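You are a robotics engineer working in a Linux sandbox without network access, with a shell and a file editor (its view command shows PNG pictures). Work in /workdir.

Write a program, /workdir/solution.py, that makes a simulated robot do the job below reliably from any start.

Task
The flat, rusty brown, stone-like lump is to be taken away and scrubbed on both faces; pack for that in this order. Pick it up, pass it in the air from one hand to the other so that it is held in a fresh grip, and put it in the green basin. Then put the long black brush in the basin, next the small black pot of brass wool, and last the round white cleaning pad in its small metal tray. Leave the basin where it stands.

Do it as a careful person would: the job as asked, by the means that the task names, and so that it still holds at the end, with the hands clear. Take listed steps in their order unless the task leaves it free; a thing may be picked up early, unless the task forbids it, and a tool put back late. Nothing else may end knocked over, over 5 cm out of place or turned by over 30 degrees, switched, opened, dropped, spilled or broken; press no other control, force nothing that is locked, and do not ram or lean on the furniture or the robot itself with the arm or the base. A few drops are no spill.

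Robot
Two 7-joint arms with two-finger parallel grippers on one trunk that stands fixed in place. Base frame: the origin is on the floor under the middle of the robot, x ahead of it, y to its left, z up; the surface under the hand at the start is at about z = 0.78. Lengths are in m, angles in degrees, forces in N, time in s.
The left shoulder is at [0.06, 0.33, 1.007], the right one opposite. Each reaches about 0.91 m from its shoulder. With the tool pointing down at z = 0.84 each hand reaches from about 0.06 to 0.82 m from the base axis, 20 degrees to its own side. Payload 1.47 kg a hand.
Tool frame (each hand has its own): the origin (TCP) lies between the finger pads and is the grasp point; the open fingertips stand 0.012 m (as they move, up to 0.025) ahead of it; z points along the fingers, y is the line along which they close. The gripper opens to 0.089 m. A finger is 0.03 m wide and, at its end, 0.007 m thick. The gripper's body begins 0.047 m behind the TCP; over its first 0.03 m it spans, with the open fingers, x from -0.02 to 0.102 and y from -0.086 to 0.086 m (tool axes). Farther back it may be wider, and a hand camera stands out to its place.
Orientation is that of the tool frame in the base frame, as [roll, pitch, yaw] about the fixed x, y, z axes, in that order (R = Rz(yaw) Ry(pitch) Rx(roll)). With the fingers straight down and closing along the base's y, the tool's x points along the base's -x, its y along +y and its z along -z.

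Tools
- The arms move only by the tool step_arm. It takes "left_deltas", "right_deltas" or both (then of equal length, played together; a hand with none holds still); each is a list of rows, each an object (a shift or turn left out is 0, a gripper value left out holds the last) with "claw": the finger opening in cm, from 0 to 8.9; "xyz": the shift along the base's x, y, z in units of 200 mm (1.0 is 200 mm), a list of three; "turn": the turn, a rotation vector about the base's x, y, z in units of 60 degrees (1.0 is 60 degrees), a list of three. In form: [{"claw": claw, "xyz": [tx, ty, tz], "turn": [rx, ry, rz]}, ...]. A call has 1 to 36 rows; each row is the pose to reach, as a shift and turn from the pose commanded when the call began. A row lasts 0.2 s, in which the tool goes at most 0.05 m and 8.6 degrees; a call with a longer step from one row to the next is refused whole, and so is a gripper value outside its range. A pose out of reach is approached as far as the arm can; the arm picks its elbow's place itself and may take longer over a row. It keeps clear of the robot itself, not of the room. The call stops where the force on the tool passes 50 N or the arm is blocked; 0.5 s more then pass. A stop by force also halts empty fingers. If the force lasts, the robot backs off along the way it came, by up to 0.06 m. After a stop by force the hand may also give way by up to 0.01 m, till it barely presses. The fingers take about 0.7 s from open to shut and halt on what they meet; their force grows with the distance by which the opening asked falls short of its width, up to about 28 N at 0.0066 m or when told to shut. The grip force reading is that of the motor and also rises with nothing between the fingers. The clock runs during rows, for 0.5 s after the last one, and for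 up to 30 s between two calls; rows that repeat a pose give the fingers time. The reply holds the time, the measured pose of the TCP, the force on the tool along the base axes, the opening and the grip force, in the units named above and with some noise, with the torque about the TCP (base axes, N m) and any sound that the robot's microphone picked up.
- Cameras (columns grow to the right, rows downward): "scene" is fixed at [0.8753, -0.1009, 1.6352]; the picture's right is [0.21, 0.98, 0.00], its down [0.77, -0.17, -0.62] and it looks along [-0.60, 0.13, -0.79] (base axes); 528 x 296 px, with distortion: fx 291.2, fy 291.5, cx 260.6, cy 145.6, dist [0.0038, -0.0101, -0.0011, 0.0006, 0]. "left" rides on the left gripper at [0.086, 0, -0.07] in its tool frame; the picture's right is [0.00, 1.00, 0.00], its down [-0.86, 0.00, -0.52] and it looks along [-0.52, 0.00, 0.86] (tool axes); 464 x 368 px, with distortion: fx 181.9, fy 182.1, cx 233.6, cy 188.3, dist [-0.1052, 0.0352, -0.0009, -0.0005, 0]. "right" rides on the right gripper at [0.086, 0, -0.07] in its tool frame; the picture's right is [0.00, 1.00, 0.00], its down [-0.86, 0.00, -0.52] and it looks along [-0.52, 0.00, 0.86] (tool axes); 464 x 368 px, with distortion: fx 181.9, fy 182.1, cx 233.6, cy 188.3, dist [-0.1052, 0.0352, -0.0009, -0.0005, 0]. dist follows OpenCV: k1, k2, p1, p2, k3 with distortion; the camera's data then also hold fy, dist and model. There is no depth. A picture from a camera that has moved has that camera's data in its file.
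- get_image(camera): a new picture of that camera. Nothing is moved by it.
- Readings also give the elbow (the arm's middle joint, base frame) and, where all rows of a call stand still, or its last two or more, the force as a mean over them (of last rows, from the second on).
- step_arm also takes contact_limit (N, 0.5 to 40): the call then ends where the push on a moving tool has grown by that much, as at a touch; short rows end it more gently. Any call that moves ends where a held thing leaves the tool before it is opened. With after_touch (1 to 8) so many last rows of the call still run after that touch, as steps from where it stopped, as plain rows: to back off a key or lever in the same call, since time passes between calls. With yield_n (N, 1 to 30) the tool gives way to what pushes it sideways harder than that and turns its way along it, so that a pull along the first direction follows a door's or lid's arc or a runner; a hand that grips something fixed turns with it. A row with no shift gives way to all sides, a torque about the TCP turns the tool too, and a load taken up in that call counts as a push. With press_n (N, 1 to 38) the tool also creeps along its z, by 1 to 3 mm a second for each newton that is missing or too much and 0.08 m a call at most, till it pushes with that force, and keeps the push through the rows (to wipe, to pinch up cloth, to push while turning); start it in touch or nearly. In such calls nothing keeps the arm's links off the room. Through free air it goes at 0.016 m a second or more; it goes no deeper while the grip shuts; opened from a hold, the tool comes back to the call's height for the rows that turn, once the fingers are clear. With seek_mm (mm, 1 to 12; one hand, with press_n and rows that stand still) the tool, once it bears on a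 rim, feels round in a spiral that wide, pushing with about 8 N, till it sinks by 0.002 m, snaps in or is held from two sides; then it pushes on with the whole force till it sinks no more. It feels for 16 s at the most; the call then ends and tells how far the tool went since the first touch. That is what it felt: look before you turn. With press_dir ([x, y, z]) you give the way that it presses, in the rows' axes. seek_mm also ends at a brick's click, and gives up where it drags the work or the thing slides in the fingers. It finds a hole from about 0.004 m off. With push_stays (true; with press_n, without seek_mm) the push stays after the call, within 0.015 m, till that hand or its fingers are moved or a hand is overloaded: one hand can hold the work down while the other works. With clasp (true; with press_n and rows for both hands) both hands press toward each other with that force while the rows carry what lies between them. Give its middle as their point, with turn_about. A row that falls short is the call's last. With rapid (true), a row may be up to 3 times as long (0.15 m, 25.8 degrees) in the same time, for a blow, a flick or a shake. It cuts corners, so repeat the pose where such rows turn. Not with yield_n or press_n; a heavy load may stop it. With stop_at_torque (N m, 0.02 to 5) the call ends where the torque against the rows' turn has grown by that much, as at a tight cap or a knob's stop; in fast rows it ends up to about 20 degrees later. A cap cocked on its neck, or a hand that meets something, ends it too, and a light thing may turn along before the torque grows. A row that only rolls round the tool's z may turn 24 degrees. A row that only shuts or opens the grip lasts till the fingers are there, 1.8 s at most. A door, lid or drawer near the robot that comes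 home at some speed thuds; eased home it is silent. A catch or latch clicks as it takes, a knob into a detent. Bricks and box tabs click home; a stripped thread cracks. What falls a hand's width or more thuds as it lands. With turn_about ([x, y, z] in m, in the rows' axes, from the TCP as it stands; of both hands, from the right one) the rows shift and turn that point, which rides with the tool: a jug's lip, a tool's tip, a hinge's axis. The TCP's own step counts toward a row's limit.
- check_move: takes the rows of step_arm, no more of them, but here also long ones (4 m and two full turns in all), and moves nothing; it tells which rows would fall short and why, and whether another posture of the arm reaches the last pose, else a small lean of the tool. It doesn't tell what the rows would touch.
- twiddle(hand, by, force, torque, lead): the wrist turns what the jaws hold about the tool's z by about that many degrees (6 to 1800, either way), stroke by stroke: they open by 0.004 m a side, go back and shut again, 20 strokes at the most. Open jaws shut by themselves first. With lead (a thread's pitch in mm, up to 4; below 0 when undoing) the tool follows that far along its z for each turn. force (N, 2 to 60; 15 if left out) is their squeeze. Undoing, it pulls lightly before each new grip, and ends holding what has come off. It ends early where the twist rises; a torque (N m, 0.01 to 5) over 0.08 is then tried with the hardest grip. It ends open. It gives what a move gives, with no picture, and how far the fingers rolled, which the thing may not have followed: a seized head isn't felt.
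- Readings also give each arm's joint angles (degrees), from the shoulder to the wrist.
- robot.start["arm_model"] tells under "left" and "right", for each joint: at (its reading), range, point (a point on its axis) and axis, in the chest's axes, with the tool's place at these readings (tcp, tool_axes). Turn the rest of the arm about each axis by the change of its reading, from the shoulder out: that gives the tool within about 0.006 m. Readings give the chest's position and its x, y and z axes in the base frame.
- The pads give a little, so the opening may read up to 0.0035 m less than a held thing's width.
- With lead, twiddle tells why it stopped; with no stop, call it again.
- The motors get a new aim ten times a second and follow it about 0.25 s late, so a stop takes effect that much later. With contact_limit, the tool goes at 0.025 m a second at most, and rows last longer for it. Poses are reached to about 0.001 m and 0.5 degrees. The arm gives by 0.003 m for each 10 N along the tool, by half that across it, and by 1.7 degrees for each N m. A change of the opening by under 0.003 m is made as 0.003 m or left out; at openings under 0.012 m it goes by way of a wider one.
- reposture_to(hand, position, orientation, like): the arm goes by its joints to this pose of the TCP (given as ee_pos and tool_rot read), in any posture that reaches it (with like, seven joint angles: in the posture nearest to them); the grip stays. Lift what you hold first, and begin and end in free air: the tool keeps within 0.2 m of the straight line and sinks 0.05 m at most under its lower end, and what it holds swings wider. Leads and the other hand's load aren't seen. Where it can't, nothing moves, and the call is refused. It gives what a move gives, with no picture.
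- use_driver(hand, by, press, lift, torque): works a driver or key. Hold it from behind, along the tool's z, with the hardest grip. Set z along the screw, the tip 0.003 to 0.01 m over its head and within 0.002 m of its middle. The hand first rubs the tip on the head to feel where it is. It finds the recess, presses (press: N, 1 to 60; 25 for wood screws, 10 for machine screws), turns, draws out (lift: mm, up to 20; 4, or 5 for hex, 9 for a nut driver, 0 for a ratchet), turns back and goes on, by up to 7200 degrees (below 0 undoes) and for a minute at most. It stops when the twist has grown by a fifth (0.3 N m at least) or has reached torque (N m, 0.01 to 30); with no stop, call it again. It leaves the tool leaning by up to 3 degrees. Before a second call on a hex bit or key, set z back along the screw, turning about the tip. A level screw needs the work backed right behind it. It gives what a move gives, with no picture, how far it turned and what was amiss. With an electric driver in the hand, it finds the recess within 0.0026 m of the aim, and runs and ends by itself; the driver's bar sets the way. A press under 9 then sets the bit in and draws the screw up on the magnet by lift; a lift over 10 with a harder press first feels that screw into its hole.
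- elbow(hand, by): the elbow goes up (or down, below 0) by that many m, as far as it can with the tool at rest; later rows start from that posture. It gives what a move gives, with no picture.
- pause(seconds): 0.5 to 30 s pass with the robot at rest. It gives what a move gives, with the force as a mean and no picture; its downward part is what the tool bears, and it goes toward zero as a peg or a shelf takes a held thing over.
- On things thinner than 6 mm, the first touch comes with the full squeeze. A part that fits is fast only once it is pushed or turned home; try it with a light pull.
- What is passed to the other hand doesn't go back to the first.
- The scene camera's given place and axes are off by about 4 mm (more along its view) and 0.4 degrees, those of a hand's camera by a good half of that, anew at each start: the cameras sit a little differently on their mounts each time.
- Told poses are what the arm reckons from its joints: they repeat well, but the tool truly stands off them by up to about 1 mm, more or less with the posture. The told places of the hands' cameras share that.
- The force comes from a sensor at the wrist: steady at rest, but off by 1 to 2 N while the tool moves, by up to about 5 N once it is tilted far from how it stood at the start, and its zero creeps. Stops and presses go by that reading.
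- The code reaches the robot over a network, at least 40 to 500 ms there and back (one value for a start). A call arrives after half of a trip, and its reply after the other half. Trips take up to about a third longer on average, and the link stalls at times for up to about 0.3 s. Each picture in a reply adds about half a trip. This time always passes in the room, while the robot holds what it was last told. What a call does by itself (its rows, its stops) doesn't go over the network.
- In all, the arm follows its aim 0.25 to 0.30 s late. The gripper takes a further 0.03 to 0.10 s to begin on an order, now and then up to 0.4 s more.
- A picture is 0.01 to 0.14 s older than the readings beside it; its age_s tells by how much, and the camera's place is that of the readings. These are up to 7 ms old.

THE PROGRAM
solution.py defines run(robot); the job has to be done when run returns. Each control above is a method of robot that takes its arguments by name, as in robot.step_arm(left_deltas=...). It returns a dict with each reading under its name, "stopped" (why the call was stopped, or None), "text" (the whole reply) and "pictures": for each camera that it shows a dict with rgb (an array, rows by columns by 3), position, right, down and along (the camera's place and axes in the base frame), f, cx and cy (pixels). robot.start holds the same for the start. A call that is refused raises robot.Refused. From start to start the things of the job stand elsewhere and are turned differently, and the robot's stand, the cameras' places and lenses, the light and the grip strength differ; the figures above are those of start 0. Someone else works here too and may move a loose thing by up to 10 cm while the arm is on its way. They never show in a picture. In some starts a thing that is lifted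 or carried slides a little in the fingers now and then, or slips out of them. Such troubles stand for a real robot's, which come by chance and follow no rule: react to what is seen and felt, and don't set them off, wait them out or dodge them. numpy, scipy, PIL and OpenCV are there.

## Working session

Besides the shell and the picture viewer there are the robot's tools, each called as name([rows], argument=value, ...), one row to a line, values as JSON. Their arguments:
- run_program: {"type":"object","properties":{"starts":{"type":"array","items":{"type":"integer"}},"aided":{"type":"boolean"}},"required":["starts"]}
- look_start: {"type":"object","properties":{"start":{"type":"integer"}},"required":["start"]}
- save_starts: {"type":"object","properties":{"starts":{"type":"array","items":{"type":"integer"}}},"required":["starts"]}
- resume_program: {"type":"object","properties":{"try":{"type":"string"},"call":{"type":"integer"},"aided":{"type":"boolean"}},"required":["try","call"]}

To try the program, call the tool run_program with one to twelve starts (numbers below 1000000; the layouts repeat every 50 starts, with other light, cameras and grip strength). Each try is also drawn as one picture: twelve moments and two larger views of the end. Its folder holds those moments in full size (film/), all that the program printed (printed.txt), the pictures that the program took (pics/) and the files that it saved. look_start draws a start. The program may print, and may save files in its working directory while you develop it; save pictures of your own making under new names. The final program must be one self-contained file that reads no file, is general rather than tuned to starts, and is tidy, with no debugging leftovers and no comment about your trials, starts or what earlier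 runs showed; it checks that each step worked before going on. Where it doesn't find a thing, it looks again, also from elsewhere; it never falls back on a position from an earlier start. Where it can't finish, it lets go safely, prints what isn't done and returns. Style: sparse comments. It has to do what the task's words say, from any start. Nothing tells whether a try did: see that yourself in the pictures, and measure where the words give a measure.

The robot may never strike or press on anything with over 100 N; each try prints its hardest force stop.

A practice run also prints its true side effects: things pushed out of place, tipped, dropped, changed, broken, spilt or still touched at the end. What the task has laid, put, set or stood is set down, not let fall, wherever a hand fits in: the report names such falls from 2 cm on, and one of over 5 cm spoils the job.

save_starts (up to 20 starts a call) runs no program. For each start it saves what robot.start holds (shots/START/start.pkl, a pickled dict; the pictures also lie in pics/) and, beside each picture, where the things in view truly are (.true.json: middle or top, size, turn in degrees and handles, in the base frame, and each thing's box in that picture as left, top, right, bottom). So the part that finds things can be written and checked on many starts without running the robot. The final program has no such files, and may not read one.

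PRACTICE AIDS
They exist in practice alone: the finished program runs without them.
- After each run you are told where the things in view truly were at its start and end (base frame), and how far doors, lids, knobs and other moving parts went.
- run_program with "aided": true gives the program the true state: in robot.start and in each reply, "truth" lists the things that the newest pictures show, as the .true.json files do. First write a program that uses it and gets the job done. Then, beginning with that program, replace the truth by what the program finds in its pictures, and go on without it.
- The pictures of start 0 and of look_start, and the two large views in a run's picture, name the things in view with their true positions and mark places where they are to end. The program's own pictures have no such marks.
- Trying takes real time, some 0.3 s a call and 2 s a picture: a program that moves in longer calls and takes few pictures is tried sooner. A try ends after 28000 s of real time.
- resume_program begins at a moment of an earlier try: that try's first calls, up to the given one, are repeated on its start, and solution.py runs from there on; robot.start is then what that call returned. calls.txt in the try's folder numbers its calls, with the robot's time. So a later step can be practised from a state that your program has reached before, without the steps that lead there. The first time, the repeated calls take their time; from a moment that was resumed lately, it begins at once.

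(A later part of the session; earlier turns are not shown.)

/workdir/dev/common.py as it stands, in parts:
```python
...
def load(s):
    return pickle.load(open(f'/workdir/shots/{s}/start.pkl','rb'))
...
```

```bash
cd /workdir/dev; cat > proof.py <<'E'
import sys,glob,os,json,numpy as np
from PIL import Image, ImageDraw
# per try: the left camera at the hand-over, then each look into the basin
rows=[]
for d in sorted(glob.glob(f'/workdir/runs/{sys.argv[1]}_start*')):
    P=sorted(glob.glob(d+'/pics/*.json')); ims=[]; hand=None
    for p in P:
        if 'scene' in p or '/000_' in p: continue
        j=json.load(open(p)); pos,al=np.array(j['position']),np.array(j['along'])
        if 'left' in p and al[2]>-0.75 and pos[1]<0.1 and abs(pos[0]-0.33)<0.15 and not ims[1:]: hand=p
        elif abs(pos[2]-1.09)<0.02 and abs(pos[0]-0.4)<0.09 and 0<pos[1]<0.27 and al[2]>-0.9: ims.append(p)
    rows.append((d[-4:],[hand]+ims[-4:]))
S=118; n=(len(rows)+1)//2; o=Image.new('RGB',(2*5*S+10,n*S))
for k,(name,ps) in enumerate(rows):
    for c,p in enumerate(ps):
        if not p: continue
        im=Image.open(p[:-4]+'png').convert('RGB').crop((130,70,340,280) if c==0 else (150,25,320,195)).resize((S,S),Image.LANCZOS)
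        o.paste(im,((k//n)*(5*S+10)+c*S,(k%n)*S))
    ImageDraw.Draw(o).text(((k//n)*(5*S+10)+2,(k%n)*S+2),name,fill='yellow')
o.save('/workdir/view/a.png')
E
python proof.py 042
```

```text
(no output)
```

View /workdir/view/a.png

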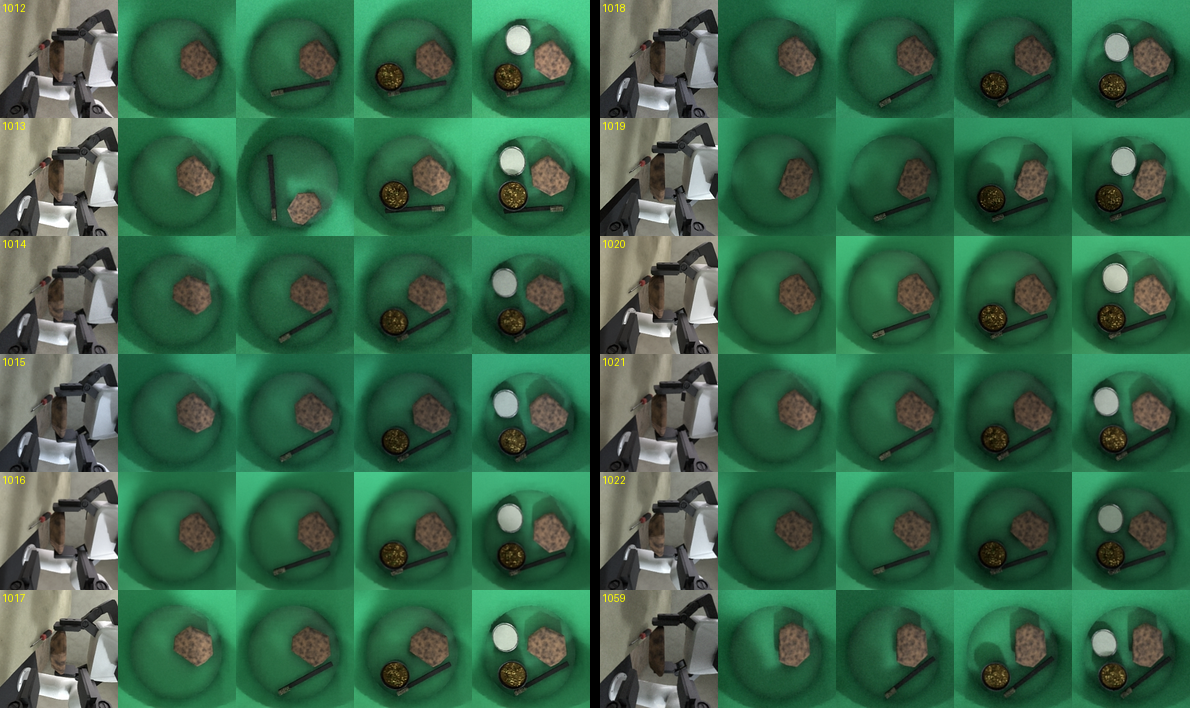

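run_program(starts=[1023,1024,1025,1026,1027,1028,1029,1030,1031,1032,1033,1034])

```text
start 1023: the program ran to its end; ended at 277 s after 114 calls; force stops 0; side effects: none; picture: runs/043_start1023/film.png
truly, at the start (base frame, m): rusty scrap iron lump middle [0.34, -0.333, 0.792], turned -73.0 degrees; basin top [0.34, 0.08, 0.784], turned 90.0 degrees; flux brush middle [0.62, -0.065, 0.789], turned 94.0 degrees; brass wool tip cleaner middle [0.54, 0.08, 0.795], turned 90.0 degrees; alcohol pad middle [0.658, 0.061, 0.787], turned -64.0 degrees; basin middle [0.34, 0.08, 0.833], turned 90.0 degrees; soldering iron middle [0.573, 0.18, 0.825], turned -180.0 degrees; soldering station middle [0.544, 0.33, 0.83], turned 90.0 degrees; soldering iron stand middle [0.58, 0.18, 0.807], turned 90.0 degrees; solder reel middle [0.566, -0.023, 0.794], turned 70.0 degrees; insulating tape middle [0.5, -0.215, 0.789], turned 90.0 degrees; lid middle [0.52, -0.12, 0.798], turned 90.0 degrees; soldering station switch middle [0.611, 0.294, 0.814], turned to -12.0 degrees (shut -12.0, open 12.0); rosin tin middle [0.52, -0.12, 0.79], turned 90.0 degrees; tube neck board middle [0.535, -0.331, 0.789], turned 90.0 degrees; temperature dial middle [0.619, 0.348, 0.813], turned to 0.0 degrees (shut 0.0, open 270.0)
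truly, at the end (base frame, m): rusty scrap iron lump middle [0.342, 0.022, 0.796], turned -145.0 degrees; basin top [0.34, 0.08, 0.784], turned 90.0 degrees; flux brush middle [0.285, 0.08, 0.793], turned 88.0 degrees; brass wool tip cleaner middle [0.341, 0.127, 0.799], turned -68.0 degrees; alcohol pad middle [0.409, 0.083, 0.791], turned 154.0 degrees; soldering station plug middle [0.52, 0.603, 0.88], turned 0.0 degrees; cross screwdriver middle [0.23, -0.5, 0.795], turned 90.0 degrees; soldering station cord middle [0.514, 0.51, 0.794]; soldering station middle [0.544, 0.33, 0.83], turned 90.0 degrees; anode cap middle [0.545, -0.495, 0.787], turned 90.0 degrees; tube neck board middle [0.535, -0.331, 0.789], turned 90.0 degrees; temperature dial middle [0.619, 0.348, 0.813], turned to 0.0 degrees (shut 0.0, open 270.0); bench power supply plug middle [0.68, 0.603, 0.88], turned 0.0 degrees; insulating tape middle [0.5, -0.215, 0.789], turned 90.0 degrees; soldering station switch middle [0.611, 0.294, 0.814], turned to -12.0 degrees (shut -12.0, open 12.0)
truly, parts that move: soldering station switch turns from -12 (shut) to 12 (open) degrees: -12 at the start, -12 to -12 on the way, -12 at the end; temperature dial turns from 0 (shut) to 270 (open) degrees: 0 at the start, 0 to 0 on the way, 0 at the end; lighter lever slides from 0 (shut) to 3 (open) mm: -0 at the start, -0 to -0 on the way, -0 at the end
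All four things are in the basin.

start 1024: the program ran to its end; ended at 252 s after 110 calls; force stops 0; side effects: none; picture: runs/043_start1024/film.png
truly, at the start (base frame, m): rusty scrap iron lump middle [0.371, -0.325, 0.792], turned 45.0 degrees; basin top [0.34, 0.13, 0.784], turned 90.0 degrees; flux brush middle [0.62, -0.015, 0.789], turned 94.0 degrees; brass wool tip cleaner middle [0.54, 0.13, 0.795], turned 90.0 degrees; alcohol pad middle [0.652, 0.123, 0.787], turned 97.0 degrees; basin middle [0.34, 0.13, 0.833], turned 90.0 degrees; lid middle [0.52, -0.07, 0.798], turned 90.0 degrees; insulating tape middle [0.5, -0.165, 0.789], turned 90.0 degrees; rosin tin middle [0.52, -0.07, 0.79], turned 90.0 degrees; soldering iron middle [0.573, 0.23, 0.825], turned -180.0 degrees; soldering station middle [0.544, 0.38, 0.83], turned 90.0 degrees; solder reel middle [0.566, 0.028, 0.794], turned 70.0 degrees; tube neck board middle [0.535, -0.281, 0.789], turned 90.0 degrees; soldering iron stand middle [0.58, 0.23, 0.807], turned 90.0 degrees; soldering station switch middle [0.611, 0.344, 0.814], turned to -12.0 degrees (shut -12.0, open 12.0)
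truly, at the end (base frame, m): rusty scrap iron lump middle [0.34, 0.081, 0.796], turned 35.0 degrees; basin top [0.34, 0.13, 0.784], turned 90.0 degrees; flux brush middle [0.284, 0.134, 0.793], turned 84.0 degrees; brass wool tip cleaner middle [0.341, 0.179, 0.799], turned 55.0 degrees; alcohol pad middle [0.407, 0.142, 0.791], turned -49.0 degrees; cross screwdriver middle [0.23, -0.45, 0.795], turned 90.0 degrees; soldering station plug middle [0.52, 0.653, 0.88], turned 0.0 degrees; soldering station middle [0.544, 0.38, 0.83], turned 90.0 degrees; soldering station cord middle [0.514, 0.56, 0.794]; anode cap middle [0.545, -0.445, 0.787], turned 90.0 degrees; degaussing lead middle [0.599, -0.556, 0.8]; temperature dial middle [0.618, 0.398, 0.813], turned to 0.0 degrees (shut 0.0, open 270.0); tube screw middle [0.571, -0.682, 0.837], turned 99.0 degrees; tube neck board middle [0.535, -0.281, 0.789], turned 90.0 degrees; soldering station switch middle [0.611, 0.344, 0.814], turned to -12.0 degrees (shut -12.0, open 12.0); basin middle [0.34, 0.13, 0.833], turned 90.0 degrees
truly, parts that move: soldering station switch turns from -12 (shut) to 12 (open) degrees: -12 at the start, -12 to -12 on the way, -12 at the end; temperature dial turns from 0 (shut) to 270 (open) degrees: 0 at the start, 0 to 0 on the way, 0 at the end
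All four things are in the basin.

start 1025: the program ran to its end; ended at 327 s after 120 calls; force stops 0; side effects: none; picture: runs/043_start1025/film.png
truly, at the start (base frame, m): rusty scrap iron lump middle [0.315, -0.165, 0.792], turned -173.0 degrees; basin top [0.34, 0.08, 0.784], turned 90.0 degrees; flux brush middle [0.62, -0.065, 0.789], turned 94.0 degrees; brass wool tip cleaner middle [0.54, 0.08, 0.795], turned 90.0 degrees; alcohol pad middle [0.625, 0.09, 0.787], turned 90.0 degrees; lid middle [0.52, -0.12, 0.798], turned 90.0 degrees; basin middle [0.34, 0.08, 0.833], turned 90.0 degrees; insulating tape middle [0.5, -0.215, 0.789], turned 90.0 degrees; solder reel middle [0.566, -0.023, 0.794], turned 70.0 degrees; tube neck board middle [0.535, -0.331, 0.789], turned 90.0 degrees; soldering iron middle [0.573, 0.18, 0.825], turned -180.0 degrees; soldering station middle [0.544, 0.33, 0.83], turned 90.0 degrees
truly, at the end (base frame, m): rusty scrap iron lump middle [0.34, 0.027, 0.796], turned 156.0 degrees; basin top [0.34, 0.08, 0.784], turned 90.0 degrees; flux brush middle [0.284, 0.08, 0.793], turned 88.0 degrees; brass wool tip cleaner middle [0.342, 0.127, 0.799], turned -52.0 degrees; alcohol pad middle [0.403, 0.063, 0.791], turned -22.0 degrees; soldering station plug middle [0.52, 0.603, 0.88], turned 0.0 degrees; cross screwdriver middle [0.23, -0.5, 0.795], turned 90.0 degrees; soldering station cord middle [0.514, 0.51, 0.794]; soldering station middle [0.544, 0.33, 0.83], turned 90.0 degrees; anode cap middle [0.545, -0.495, 0.787], turned 90.0 degrees; tube neck board middle [0.535, -0.331, 0.789], turned 90.0 degrees; temperature dial middle [0.619, 0.348, 0.813], turned to 0.0 degrees (shut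 0.0, open 270.0); bench power supply plug middle [0.68, 0.603, 0.88], turned 0.0 degrees; insulating tape middle [0.5, -0.215, 0.789], turned 90.0 degrees; soldering station switch middle [0.611, 0.294, 0.814], turned to -12.0 degrees (shut -12.0, open 12.0)
truly, parts that move: temperature dial turns from 0 (shut) to 270 (open) degrees: 0 at the start, 0 to 0 on the way, 0 at the end; soldering station switch turns from -12 (shut) to 12 (open) degrees: -12 at the start, -12 to -12 on the way, -12 at the end; lighter lever slides from 0 (shut) to 3 (open) mm: -0 at the start, -0 to -0 on the way, -0 at the end
All four things are in the basin.

start 1026: the program ran to its end; ended at 277 s after 112 calls; force stops 0; side effects: none; picture: runs/043_start1026/film.png
truly, at the start (base frame, m): rusty scrap iron lump middle [0.294, -0.158, 0.792], turned 176.0 degrees; basin top [0.34, 0.13, 0.784], turned 90.0 degrees; flux brush middle [0.62, -0.015, 0.789], turned 94.0 degrees; brass wool tip cleaner middle [0.54, 0.13, 0.795], turned 90.0 degrees; alcohol pad middle [0.631, 0.145, 0.787], turned 100.0 degrees; insulating tape middle [0.5, -0.165, 0.789], turned 90.0 degrees; lid middle [0.52, -0.07, 0.798], turned 90.0 degrees; rosin tin middle [0.52, -0.07, 0.79], turned 90.0 degrees; tube neck board middle [0.535, -0.281, 0.789], turned 90.0 degrees; basin middle [0.34, 0.13, 0.833], turned 90.0 degrees; solder reel middle [0.566, 0.028, 0.794], turned 70.0 degrees; soldering station middle [0.544, 0.38, 0.83], turned 90.0 degrees; soldering iron middle [0.573, 0.23, 0.825], turned -180.0 degrees
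truly, at the end (base frame, m): rusty scrap iron lump middle [0.342, 0.074, 0.796], turned 31.0 degrees; basin top [0.34, 0.13, 0.784], turned 90.0 degrees; flux brush middle [0.287, 0.134, 0.793], turned 84.0 degrees; brass wool tip cleaner middle [0.341, 0.178, 0.799], turned 74.0 degrees; alcohol pad middle [0.41, 0.141, 0.791], turned -5.0 degrees; cross screwdriver middle [0.23, -0.45, 0.795], turned 90.0 degrees; soldering station plug middle [0.52, 0.653, 0.88], turned 0.0 degrees; soldering station middle [0.544, 0.38, 0.83], turned 90.0 degrees; soldering station cord middle [0.514, 0.56, 0.794]; anode cap middle [0.545, -0.445, 0.787], turned 90.0 degrees; temperature dial middle [0.618, 0.398, 0.813], turned to 0.0 degrees (shut 0.0, open 270.0); tube neck board middle [0.535, -0.281, 0.789], turned 90.0 degrees; soldering station switch middle [0.611, 0.344, 0.814], turned to -12.0 degrees (shut -12.0, open 12.0); basin middle [0.34, 0.13, 0.833], turned 90.0 degrees
truly, parts that move: temperature dial turns from 0 (shut) to 270 (open) degrees: 0 at the start, 0 to 0 on the way, 0 at the end; soldering station switch turns from -12 (shut) to 12 (open) degrees: -12 at the start, -12 to -12 on the way, -12 at the end; lighter lever slides from 0 (shut) to 3 (open) mm: -0 at the start, -0 to -0 on the way, -0 at the end
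All four things are in the basin.

start 1027: the program ran to its end; ended at 293 s after 120 calls; force stops 0; side effects: none; picture: runs/043_start1027/film.png
truly, at the start (base frame, m): rusty scrap iron lump middle [0.343, -0.152, 0.792], turned 4.0 degrees; basin top [0.39, 0.13, 0.784], turned 90.0 degrees; flux brush middle [0.67, -0.015, 0.789], turned 94.0 degrees; brass wool tip cleaner middle [0.485, -0.085, 0.795], turned -85.0 degrees; alcohol pad middle [0.653, 0.129, 0.787], turned -142.0 degrees; basin middle [0.39, 0.13, 0.833], turned 90.0 degrees; soldering iron middle [0.623, 0.23, 0.825], turned -180.0 degrees; solder reel middle [0.616, 0.028, 0.794], turned 70.0 degrees; lid middle [0.57, -0.07, 0.798], turned 90.0 degrees; soldering iron stand middle [0.63, 0.23, 0.807], turned 90.0 degrees; rosin tin middle [0.57, -0.07, 0.79], turned 90.0 degrees; insulating tape middle [0.55, -0.165, 0.789], turned 90.0 degrees; soldering station middle [0.594, 0.38, 0.83], turned 90.0 degrees
truly, at the end (base frame, m): rusty scrap iron lump middle [0.391, 0.078, 0.796], turned -142.0 degrees; basin top [0.39, 0.13, 0.784], turned 90.0 degrees; flux brush middle [0.335, 0.132, 0.793], turned 89.0 degrees; brass wool tip cleaner middle [0.388, 0.18, 0.799], turned -23.0 degrees; alcohol pad middle [0.46, 0.144, 0.791], turned 88.0 degrees; cross screwdriver middle [0.28, -0.45, 0.795], turned 90.0 degrees; soldering station plug middle [0.57, 0.653, 0.88], turned 0.0 degrees; soldering station middle [0.594, 0.38, 0.83], turned 90.0 degrees; soldering station cord middle [0.564, 0.56, 0.794]; basin middle [0.39, 0.13, 0.833], turned 90.0 degrees; tube neck board middle [0.585, -0.281, 0.789], turned 90.0 degrees
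truly, parts that move: soldering station switch turns from -12 (shut) to 12 (open) degrees: -12 at the start, -12 to -12 on the way, -12 at the end; temperature dial turns from 0 (shut) to 270 (open) degrees: 0 at the start, 0 to 0 on the way, 0 at the end
All four things are in the basin.

start 1028: the program ran to its end; ended at 262 s after 118 calls; force stops 0; side effects: none; picture: runs/043_start1028/film.png
truly, at the start (base frame, m): rusty scrap iron lump middle [0.414, -0.209, 0.792], turned 13.0 degrees; basin top [0.39, 0.18, 0.784], turned 90.0 degrees; flux brush middle [0.67, 0.035, 0.789], turned 94.0 degrees; brass wool tip cleaner middle [0.59, 0.18, 0.795], turned 90.0 degrees; alcohol pad middle [0.709, 0.177, 0.787], turned -145.0 degrees; basin middle [0.39, 0.18, 0.833], turned 90.0 degrees; insulating tape middle [0.55, -0.115, 0.789], turned 90.0 degrees; lid middle [0.57, -0.02, 0.798], turned 90.0 degrees; rosin tin middle [0.57, -0.02, 0.79], turned 90.0 degrees; tube neck board middle [0.585, -0.231, 0.789], turned 90.0 degrees; solder reel middle [0.616, 0.077, 0.794], turned 70.0 degrees
truly, at the end (base frame, m): rusty scrap iron lump middle [0.395, 0.122, 0.796], turned -142.0 degrees; basin top [0.39, 0.18, 0.784], turned 90.0 degrees; flux brush middle [0.337, 0.186, 0.793], turned 86.0 degrees; brass wool tip cleaner middle [0.389, 0.232, 0.799], turned 56.0 degrees; alcohol pad middle [0.442, 0.188, 0.791], turned 143.0 degrees; cross screwdriver middle [0.28, -0.4, 0.795], turned 90.0 degrees; soldering station middle [0.594, 0.43, 0.83], turned 90.0 degrees; soldering station plug middle [0.57, 0.703, 0.88], turned 0.0 degrees; basin middle [0.39, 0.18, 0.833], turned 90.0 degrees; soldering station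 cord middle [0.564, 0.61, 0.794]; anode cap middle [0.595, -0.395, 0.787], turned 90.0 degrees; degaussing lead middle [0.649, -0.506, 0.8]
truly, parts that move: soldering station switch turns from -12 (shut) to 12 (open) degrees: -12 at the start, -12 to -12 on the way, -12 at the end; temperature dial turns from 0 (shut) to 270 (open) degrees: 0 at the start, 0 to 0 on the way, 0 at the end
All four things are in the basin.

start 1029: the program ran to its end; ended at 283 s after 112 calls; force stops 0; side effects: none; picture: runs/043_start1029/film.png
truly, at the start (base frame, m): rusty scrap iron lump middle [0.382, -0.211, 0.792], turned -86.0 degrees; basin top [0.34, 0.08, 0.784], turned 90.0 degrees; flux brush middle [0.62, -0.065, 0.789], turned 94.0 degrees; brass wool tip cleaner middle [0.54, 0.08, 0.795], turned 90.0 degrees; alcohol pad middle [0.648, 0.093, 0.787], turned -124.0 degrees; basin middle [0.34, 0.08, 0.833], turned 90.0 degrees; lid middle [0.52, -0.12, 0.798], turned 90.0 degrees; rosin tin middle [0.52, -0.12, 0.79], turned 90.0 degrees; insulating tape middle [0.5, -0.215, 0.789], turned 90.0 degrees; soldering iron middle [0.573, 0.18, 0.825], turned -180.0 degrees; solder reel middle [0.566, -0.023, 0.794], turned 70.0 degrees; soldering station middle [0.544, 0.33, 0.83], turned 90.0 degrees; soldering iron stand middle [0.58, 0.18, 0.807], turned 90.0 degrees; tube neck board middle [0.535, -0.331, 0.789], turned 90.0 degrees; soldering station switch middle [0.611, 0.294, 0.814], turned to -12.0 degrees (shut -12.0, open 12.0)
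truly, at the end (base frame, m): rusty scrap iron lump middle [0.344, 0.029, 0.796], turned -143.0 degrees; basin top [0.34, 0.08, 0.784], turned 90.0 degrees; flux brush middle [0.288, 0.079, 0.793], turned 88.0 degrees; brass wool tip cleaner middle [0.341, 0.127, 0.799], turned -52.0 degrees; alcohol pad middle [0.404, 0.092, 0.791], turned 111.0 degrees; soldering station plug middle [0.52, 0.603, 0.88], turned 0.0 degrees; cross screwdriver middle [0.23, -0.5, 0.795], turned 90.0 degrees; soldering station cord middle [0.514, 0.51, 0.794]; soldering station middle [0.544, 0.33, 0.83], turned 90.0 degrees; anode cap middle [0.545, -0.495, 0.787], turned 90.0 degrees; tube neck board middle [0.535, -0.331, 0.789], turned 90.0 degrees; temperature dial middle [0.619, 0.348, 0.813], turned to 0.0 degrees (shut 0.0, open 270.0); bench power supply plug middle [0.68, 0.603, 0.88], turned 0.0 degrees; insulating tape middle [0.5, -0.215, 0.789], turned 90.0 degrees; soldering station switch middle [0.611, 0.294, 0.814], turned to -12.0 degrees (shut -12.0, open 12.0)
truly, parts that move: soldering station switch turns from -12 (shut) to 12 (open) degrees: -12 at the start, -12 to -12 on the way, -12 at the end; temperature dial turns from 0 (shut) to 270 (open) degrees: 0 at the start, 0 to 0 on the way, 0 at the end; lighter lever slides from 0 (shut) to 3 (open) mm: -0 at the start, -0 to -0 on the way, -0 at the end
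All four things are in the basin.

start 1030: the program ran to its end; ended at 270 s after 112 calls; force stops 0; side effects: none; picture: runs/043_start1030/film.png
truly, at the start (base frame, m): rusty scrap iron lump middle [0.366, -0.203, 0.792], turned 110.0 degrees; basin top [0.39, 0.08, 0.784], turned 90.0 degrees; flux brush middle [0.67, -0.065, 0.789], turned 94.0 degrees; brass wool tip cleaner middle [0.59, 0.08, 0.795], turned 90.0 degrees; alcohol pad middle [0.685, 0.091, 0.787], turned 85.0 degrees; basin middle [0.39, 0.08, 0.833], turned 90.0 degrees; lid middle [0.57, -0.12, 0.798], turned 90.0 degrees; insulating tape middle [0.55, -0.215, 0.789], turned 90.0 degrees; rosin tin middle [0.57, -0.12, 0.79], turned 90.0 degrees; soldering iron middle [0.623, 0.18, 0.825], turned -180.0 degrees; soldering station middle [0.594, 0.33, 0.83], turned 90.0 degrees; soldering iron stand middle [0.63, 0.18, 0.807], turned 90.0 degrees
truly, at the end (base frame, m): rusty scrap iron lump middle [0.39, 0.031, 0.796], turned 36.0 degrees; basin top [0.39, 0.08, 0.784], turned 90.0 degrees; flux brush middle [0.338, 0.088, 0.793], turned 83.0 degrees; brass wool tip cleaner middle [0.392, 0.129, 0.799], turned 32.0 degrees; alcohol pad middle [0.46, 0.091, 0.791], turned -32.0 degrees; cross screwdriver middle [0.28, -0.5, 0.795], turned 90.0 degrees; soldering station plug middle [0.57, 0.603, 0.88], turned 0.0 degrees; soldering station cord middle [0.564, 0.51, 0.794]; soldering station middle [0.594, 0.33, 0.83], turned 90.0 degrees; anode cap middle [0.595, -0.495, 0.787], turned 90.0 degrees; tube neck board middle [0.585, -0.331, 0.789], turned 90.0 degrees
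truly, parts that move: soldering station switch turns from -12 (shut) to 12 (open) degrees: -12 at the start, -12 to -12 on the way, -12 at the end; temperature dial turns from 0 (shut) to 270 (open) degrees: 0 at the start, 0 to 0 on the way, 0 at the end
All four things are in the basin.

start 1031: the program ran to its end; ended at 320 s after 130 calls; force stops 0; side effects: none; picture: runs/043_start1031/film.png
truly, at the start (base frame, m): rusty scrap iron lump middle [0.354, -0.229, 0.792], turned 170.0 degrees; basin top [0.39, 0.08, 0.784], turned 90.0 degrees; flux brush middle [0.495, -0.352, 0.789], turned -107.0 degrees; brass wool tip cleaner middle [0.59, 0.08, 0.795], turned 90.0 degrees; alcohol pad middle [0.675, 0.09, 0.787], turned 90.0 degrees; basin middle [0.39, 0.08, 0.833], turned 90.0 degrees; insulating tape middle [0.55, -0.215, 0.789], turned 90.0 degrees; lid middle [0.57, -0.12, 0.798], turned 90.0 degrees; soldering iron middle [0.623, 0.18, 0.825], turned -180.0 degrees; rosin tin middle [0.57, -0.12, 0.79], turned 90.0 degrees; soldering station middle [0.594, 0.33, 0.83], turned 90.0 degrees
truly, at the end (base frame, m): rusty scrap iron lump middle [0.389, 0.03, 0.796], turned 33.0 degrees; basin top [0.39, 0.08, 0.784], turned 90.0 degrees; flux brush middle [0.341, 0.106, 0.793], turned -119.0 degrees; brass wool tip cleaner middle [0.399, 0.132, 0.799], turned 83.0 degrees; alcohol pad middle [0.458, 0.087, 0.791], turned -50.0 degrees; cross screwdriver middle [0.28, -0.5, 0.795], turned 90.0 degrees; soldering station plug middle [0.57, 0.603, 0.88], turned 0.0 degrees; soldering station cord middle [0.564, 0.51, 0.794]; soldering station middle [0.594, 0.33, 0.83], turned 90.0 degrees; anode cap middle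 [0.595, -0.495, 0.787], turned 90.0 degrees; tube neck board middle [0.585, -0.331, 0.789], turned 90.0 degrees
truly, parts that move: soldering station switch turns from -12 (shut) to 12 (open) degrees: -12 at the start, -12 to -12 on the way, -12 at the end; temperature dial turns from 0 (shut) to 270 (open) degrees: 0 at the start, 0 to 0 on the way, 0 at the end
the cleaning pad slipped from the left hand; fetching it again
All four things are in the basin.

start 1032: the program ran to its end; ended at 354 s after 133 calls; force stops 0; side effects: none; picture: runs/043_start1032/film.png
truly, at the start (base frame, m): rusty scrap iron lump middle [0.348, -0.112, 0.792], turned -93.0 degrees; basin top [0.39, 0.18, 0.784], turned 90.0 degrees; flux brush middle [0.67, 0.035, 0.789], turned 94.0 degrees; brass wool tip cleaner middle [0.651, 0.182, 0.795], turned -44.0 degrees; alcohol pad middle [0.908, 0.274, 0.787], turned 90.0 degrees; basin middle [0.39, 0.18, 0.833], turned 90.0 degrees; insulating tape middle [0.55, -0.115, 0.789], turned 90.0 degrees; lid middle [0.57, -0.02, 0.798], turned 90.0 degrees; rosin tin middle [0.57, -0.02, 0.79], turned 90.0 degrees; tube neck board middle [0.585, -0.231, 0.789], turned 90.0 degrees; solder reel middle [0.616, 0.077, 0.794], turned 70.0 degrees
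truly, at the end (base frame, m): rusty scrap iron lump middle [0.393, 0.133, 0.796], turned -141.0 degrees; basin top [0.39, 0.18, 0.784], turned 90.0 degrees; flux brush middle [0.339, 0.186, 0.793], turned 86.0 degrees; brass wool tip cleaner middle [0.39, 0.23, 0.799], turned -28.0 degrees; alcohol pad middle [0.463, 0.193, 0.791], turned -100.0 degrees; cross screwdriver middle [0.28, -0.4, 0.795], turned 90.0 degrees; soldering station middle [0.594, 0.43, 0.83], turned 90.0 degrees; soldering station plug middle [0.57, 0.703, 0.88], turned 0.0 degrees; basin middle [0.39, 0.18, 0.833], turned 90.0 degrees; soldering station cord middle [0.564, 0.61, 0.794]; anode cap middle [0.595, -0.395, 0.787], turned 90.0 degrees
truly, parts that move: soldering station switch turns from -12 (shut) to 12 (open) degrees: -12 at the start, -12 to -12 on the way, -12 at the end; temperature dial turns from 0 (shut) to 270 (open) degrees: 0 at the start, 0 to 0 on the way, 0 at the end; lighter lever slides from 0 (shut) to 3 (open) mm: -0 at the start, -0 to -0 on the way, -0 at the end; bench power supply switch turns from -12 (shut) to 12 (open) degrees: -12 at the start, -12 to -12 on the way, -12 at the end
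All four things are in the basin.

start 1033: the program ran to its end; ended at 286 s after 111 calls; force stops 0; side effects: none; picture: runs/043_start1033/film.png
truly, at the start (base frame, m): rusty scrap iron lump middle [0.337, -0.301, 0.792], turned -111.0 degrees; basin top [0.34, 0.08, 0.784], turned 90.0 degrees; flux brush middle [0.62, -0.065, 0.789], turned 94.0 degrees; brass wool tip cleaner middle [0.54, 0.08, 0.795], turned 90.0 degrees; alcohol pad middle [0.631, 0.09, 0.787], turned 51.0 degrees; basin middle [0.34, 0.08, 0.833], turned 90.0 degrees; soldering iron middle [0.573, 0.18, 0.825], turned -180.0 degrees; insulating tape middle [0.5, -0.215, 0.789], turned 90.0 degrees; lid middle [0.52, -0.12, 0.798], turned 90.0 degrees; soldering station middle [0.544, 0.33, 0.83], turned 90.0 degrees; rosin tin middle [0.52, -0.12, 0.79], turned 90.0 degrees; soldering iron stand middle [0.58, 0.18, 0.807], turned 90.0 degrees; solder reel middle [0.566, -0.022, 0.794], turned 70.0 degrees; tube neck board middle [0.535, -0.331, 0.789], turned 90.0 degrees; soldering station switch middle [0.611, 0.294, 0.814], turned to -12.0 degrees (shut -12.0, open 12.0)
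truly, at the end (base frame, m): rusty scrap iron lump middle [0.345, 0.034, 0.796], turned -141.0 degrees; basin top [0.34, 0.08, 0.784], turned 90.0 degrees; flux brush middle [0.286, 0.081, 0.793], turned 88.0 degrees; brass wool tip cleaner middle [0.34, 0.129, 0.799], turned 68.0 degrees; alcohol pad middle [0.411, 0.093, 0.791], turned -59.0 degrees; cross screwdriver middle [0.23, -0.5, 0.795], turned 90.0 degrees; soldering station plug middle [0.52, 0.603, 0.88], turned 0.0 degrees; soldering station cord middle [0.514, 0.51, 0.794]; soldering station middle [0.544, 0.33, 0.83], turned 90.0 degrees; anode cap middle [0.545, -0.495, 0.787], turned 90.0 degrees; tube neck board middle [0.535, -0.331, 0.789], turned 90.0 degrees; temperature dial middle [0.618, 0.348, 0.813], turned to 0.0 degrees (shut 0.0, open 270.0); insulating tape middle [0.5, -0.215, 0.789], turned 90.0 degrees; bench power supply plug middle [0.68, 0.603, 0.88], turned 0.0 degrees; soldering station switch middle [0.611, 0.294, 0.814], turned to -12.0 degrees (shut -12.0, open 12.0)
truly, parts that move: soldering station switch turns from -12 (shut) to 12 (open) degrees: -12 at the start, -12 to -12 on the way, -12 at the end; temperature dial turns from 0 (shut) to 270 (open) degrees: 0 at the start, 0 to 0 on the way, 0 at the end; lighter lever slides from 0 (shut) to 3 (open) mm: -0 at the start, -0 to -0 on the way, -0 at the end
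All four things are in the basin.

start 1034: the program ran to its end; ended at 269 s after 110 calls; force stops 0; side effects: none; picture: runs/043_start1034/film.png
truly, at the start (base frame, m): rusty scrap iron lump middle [0.279, -0.254, 0.792], turned 165.0 degrees; basin top [0.34, 0.13, 0.784], turned 90.0 degrees; flux brush middle [0.62, -0.015, 0.789], turned 94.0 degrees; brass wool tip cleaner middle [0.54, 0.13, 0.795], turned 90.0 degrees; alcohol pad middle [0.646, 0.138, 0.787], turned 31.0 degrees; basin middle [0.34, 0.13, 0.833], turned 90.0 degrees; soldering station middle [0.544, 0.38, 0.83], turned 90.0 degrees; soldering iron middle [0.573, 0.23, 0.825], turned -180.0 degrees; soldering iron stand middle [0.58, 0.23, 0.807], turned 90.0 degrees; soldering station switch middle [0.611, 0.344, 0.814], turned to -12.0 degrees (shut -12.0, open 12.0); insulating tape middle [0.5, -0.165, 0.789], turned 90.0 degrees; lid middle [0.52, -0.07, 0.798], turned 90.0 degrees; rosin tin middle [0.52, -0.07, 0.79], turned 90.0 degrees; temperature dial middle [0.618, 0.398, 0.813], turned to 0.0 degrees (shut 0.0, open 270.0); tube neck board middle [0.535, -0.281, 0.789], turned 90.0 degrees; solder reel middle [0.566, 0.028, 0.794], turned 70.0 degrees
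truly, at the end (base frame, m): rusty scrap iron lump middle [0.341, 0.079, 0.796], turned 33.0 degrees; basin top [0.34, 0.13, 0.784], turned 90.0 degrees; flux brush middle [0.288, 0.135, 0.793], turned 84.0 degrees; brass wool tip cleaner middle [0.336, 0.181, 0.799], turned 42.0 degrees; alcohol pad middle [0.402, 0.131, 0.791], turned -164.0 degrees; cross screwdriver middle [0.23, -0.45, 0.795], turned 90.0 degrees; soldering station plug middle [0.52, 0.653, 0.88], turned 0.0 degrees; soldering station middle [0.544, 0.38, 0.83], turned 90.0 degrees; soldering station cord middle [0.514, 0.56, 0.794]; anode cap middle [0.545, -0.445, 0.787], turned 90.0 degrees; temperature dial middle [0.618, 0.398, 0.813], turned to 0.0 degrees (shut 0.0, open 270.0); tube neck board middle [0.535, -0.281, 0.789], turned 90.0 degrees; soldering station switch middle [0.611, 0.344, 0.814], turned to -12.0 degrees (shut -12.0, open 12.0); basin middle [0.34, 0.13, 0.833], turned 90.0 degrees
truly, parts that move: soldering station switch turns from -12 (shut) to 12 (open) degrees: -12 at the start, -12 to -12 on the way, -12 at the end; temperature dial turns from 0 (shut) to 270 (open) degrees: 0 at the start, 0 to 0 on the way, 0 at the end; lighter lever slides from 0 (shut) to 3 (open) mm: -0 at the start, -0 to -0 on the way, -0 at the end
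All four things are in the basin.
```

```bash
cd /workdir/dev; python proof.py 043
```

```text
(no output)
```

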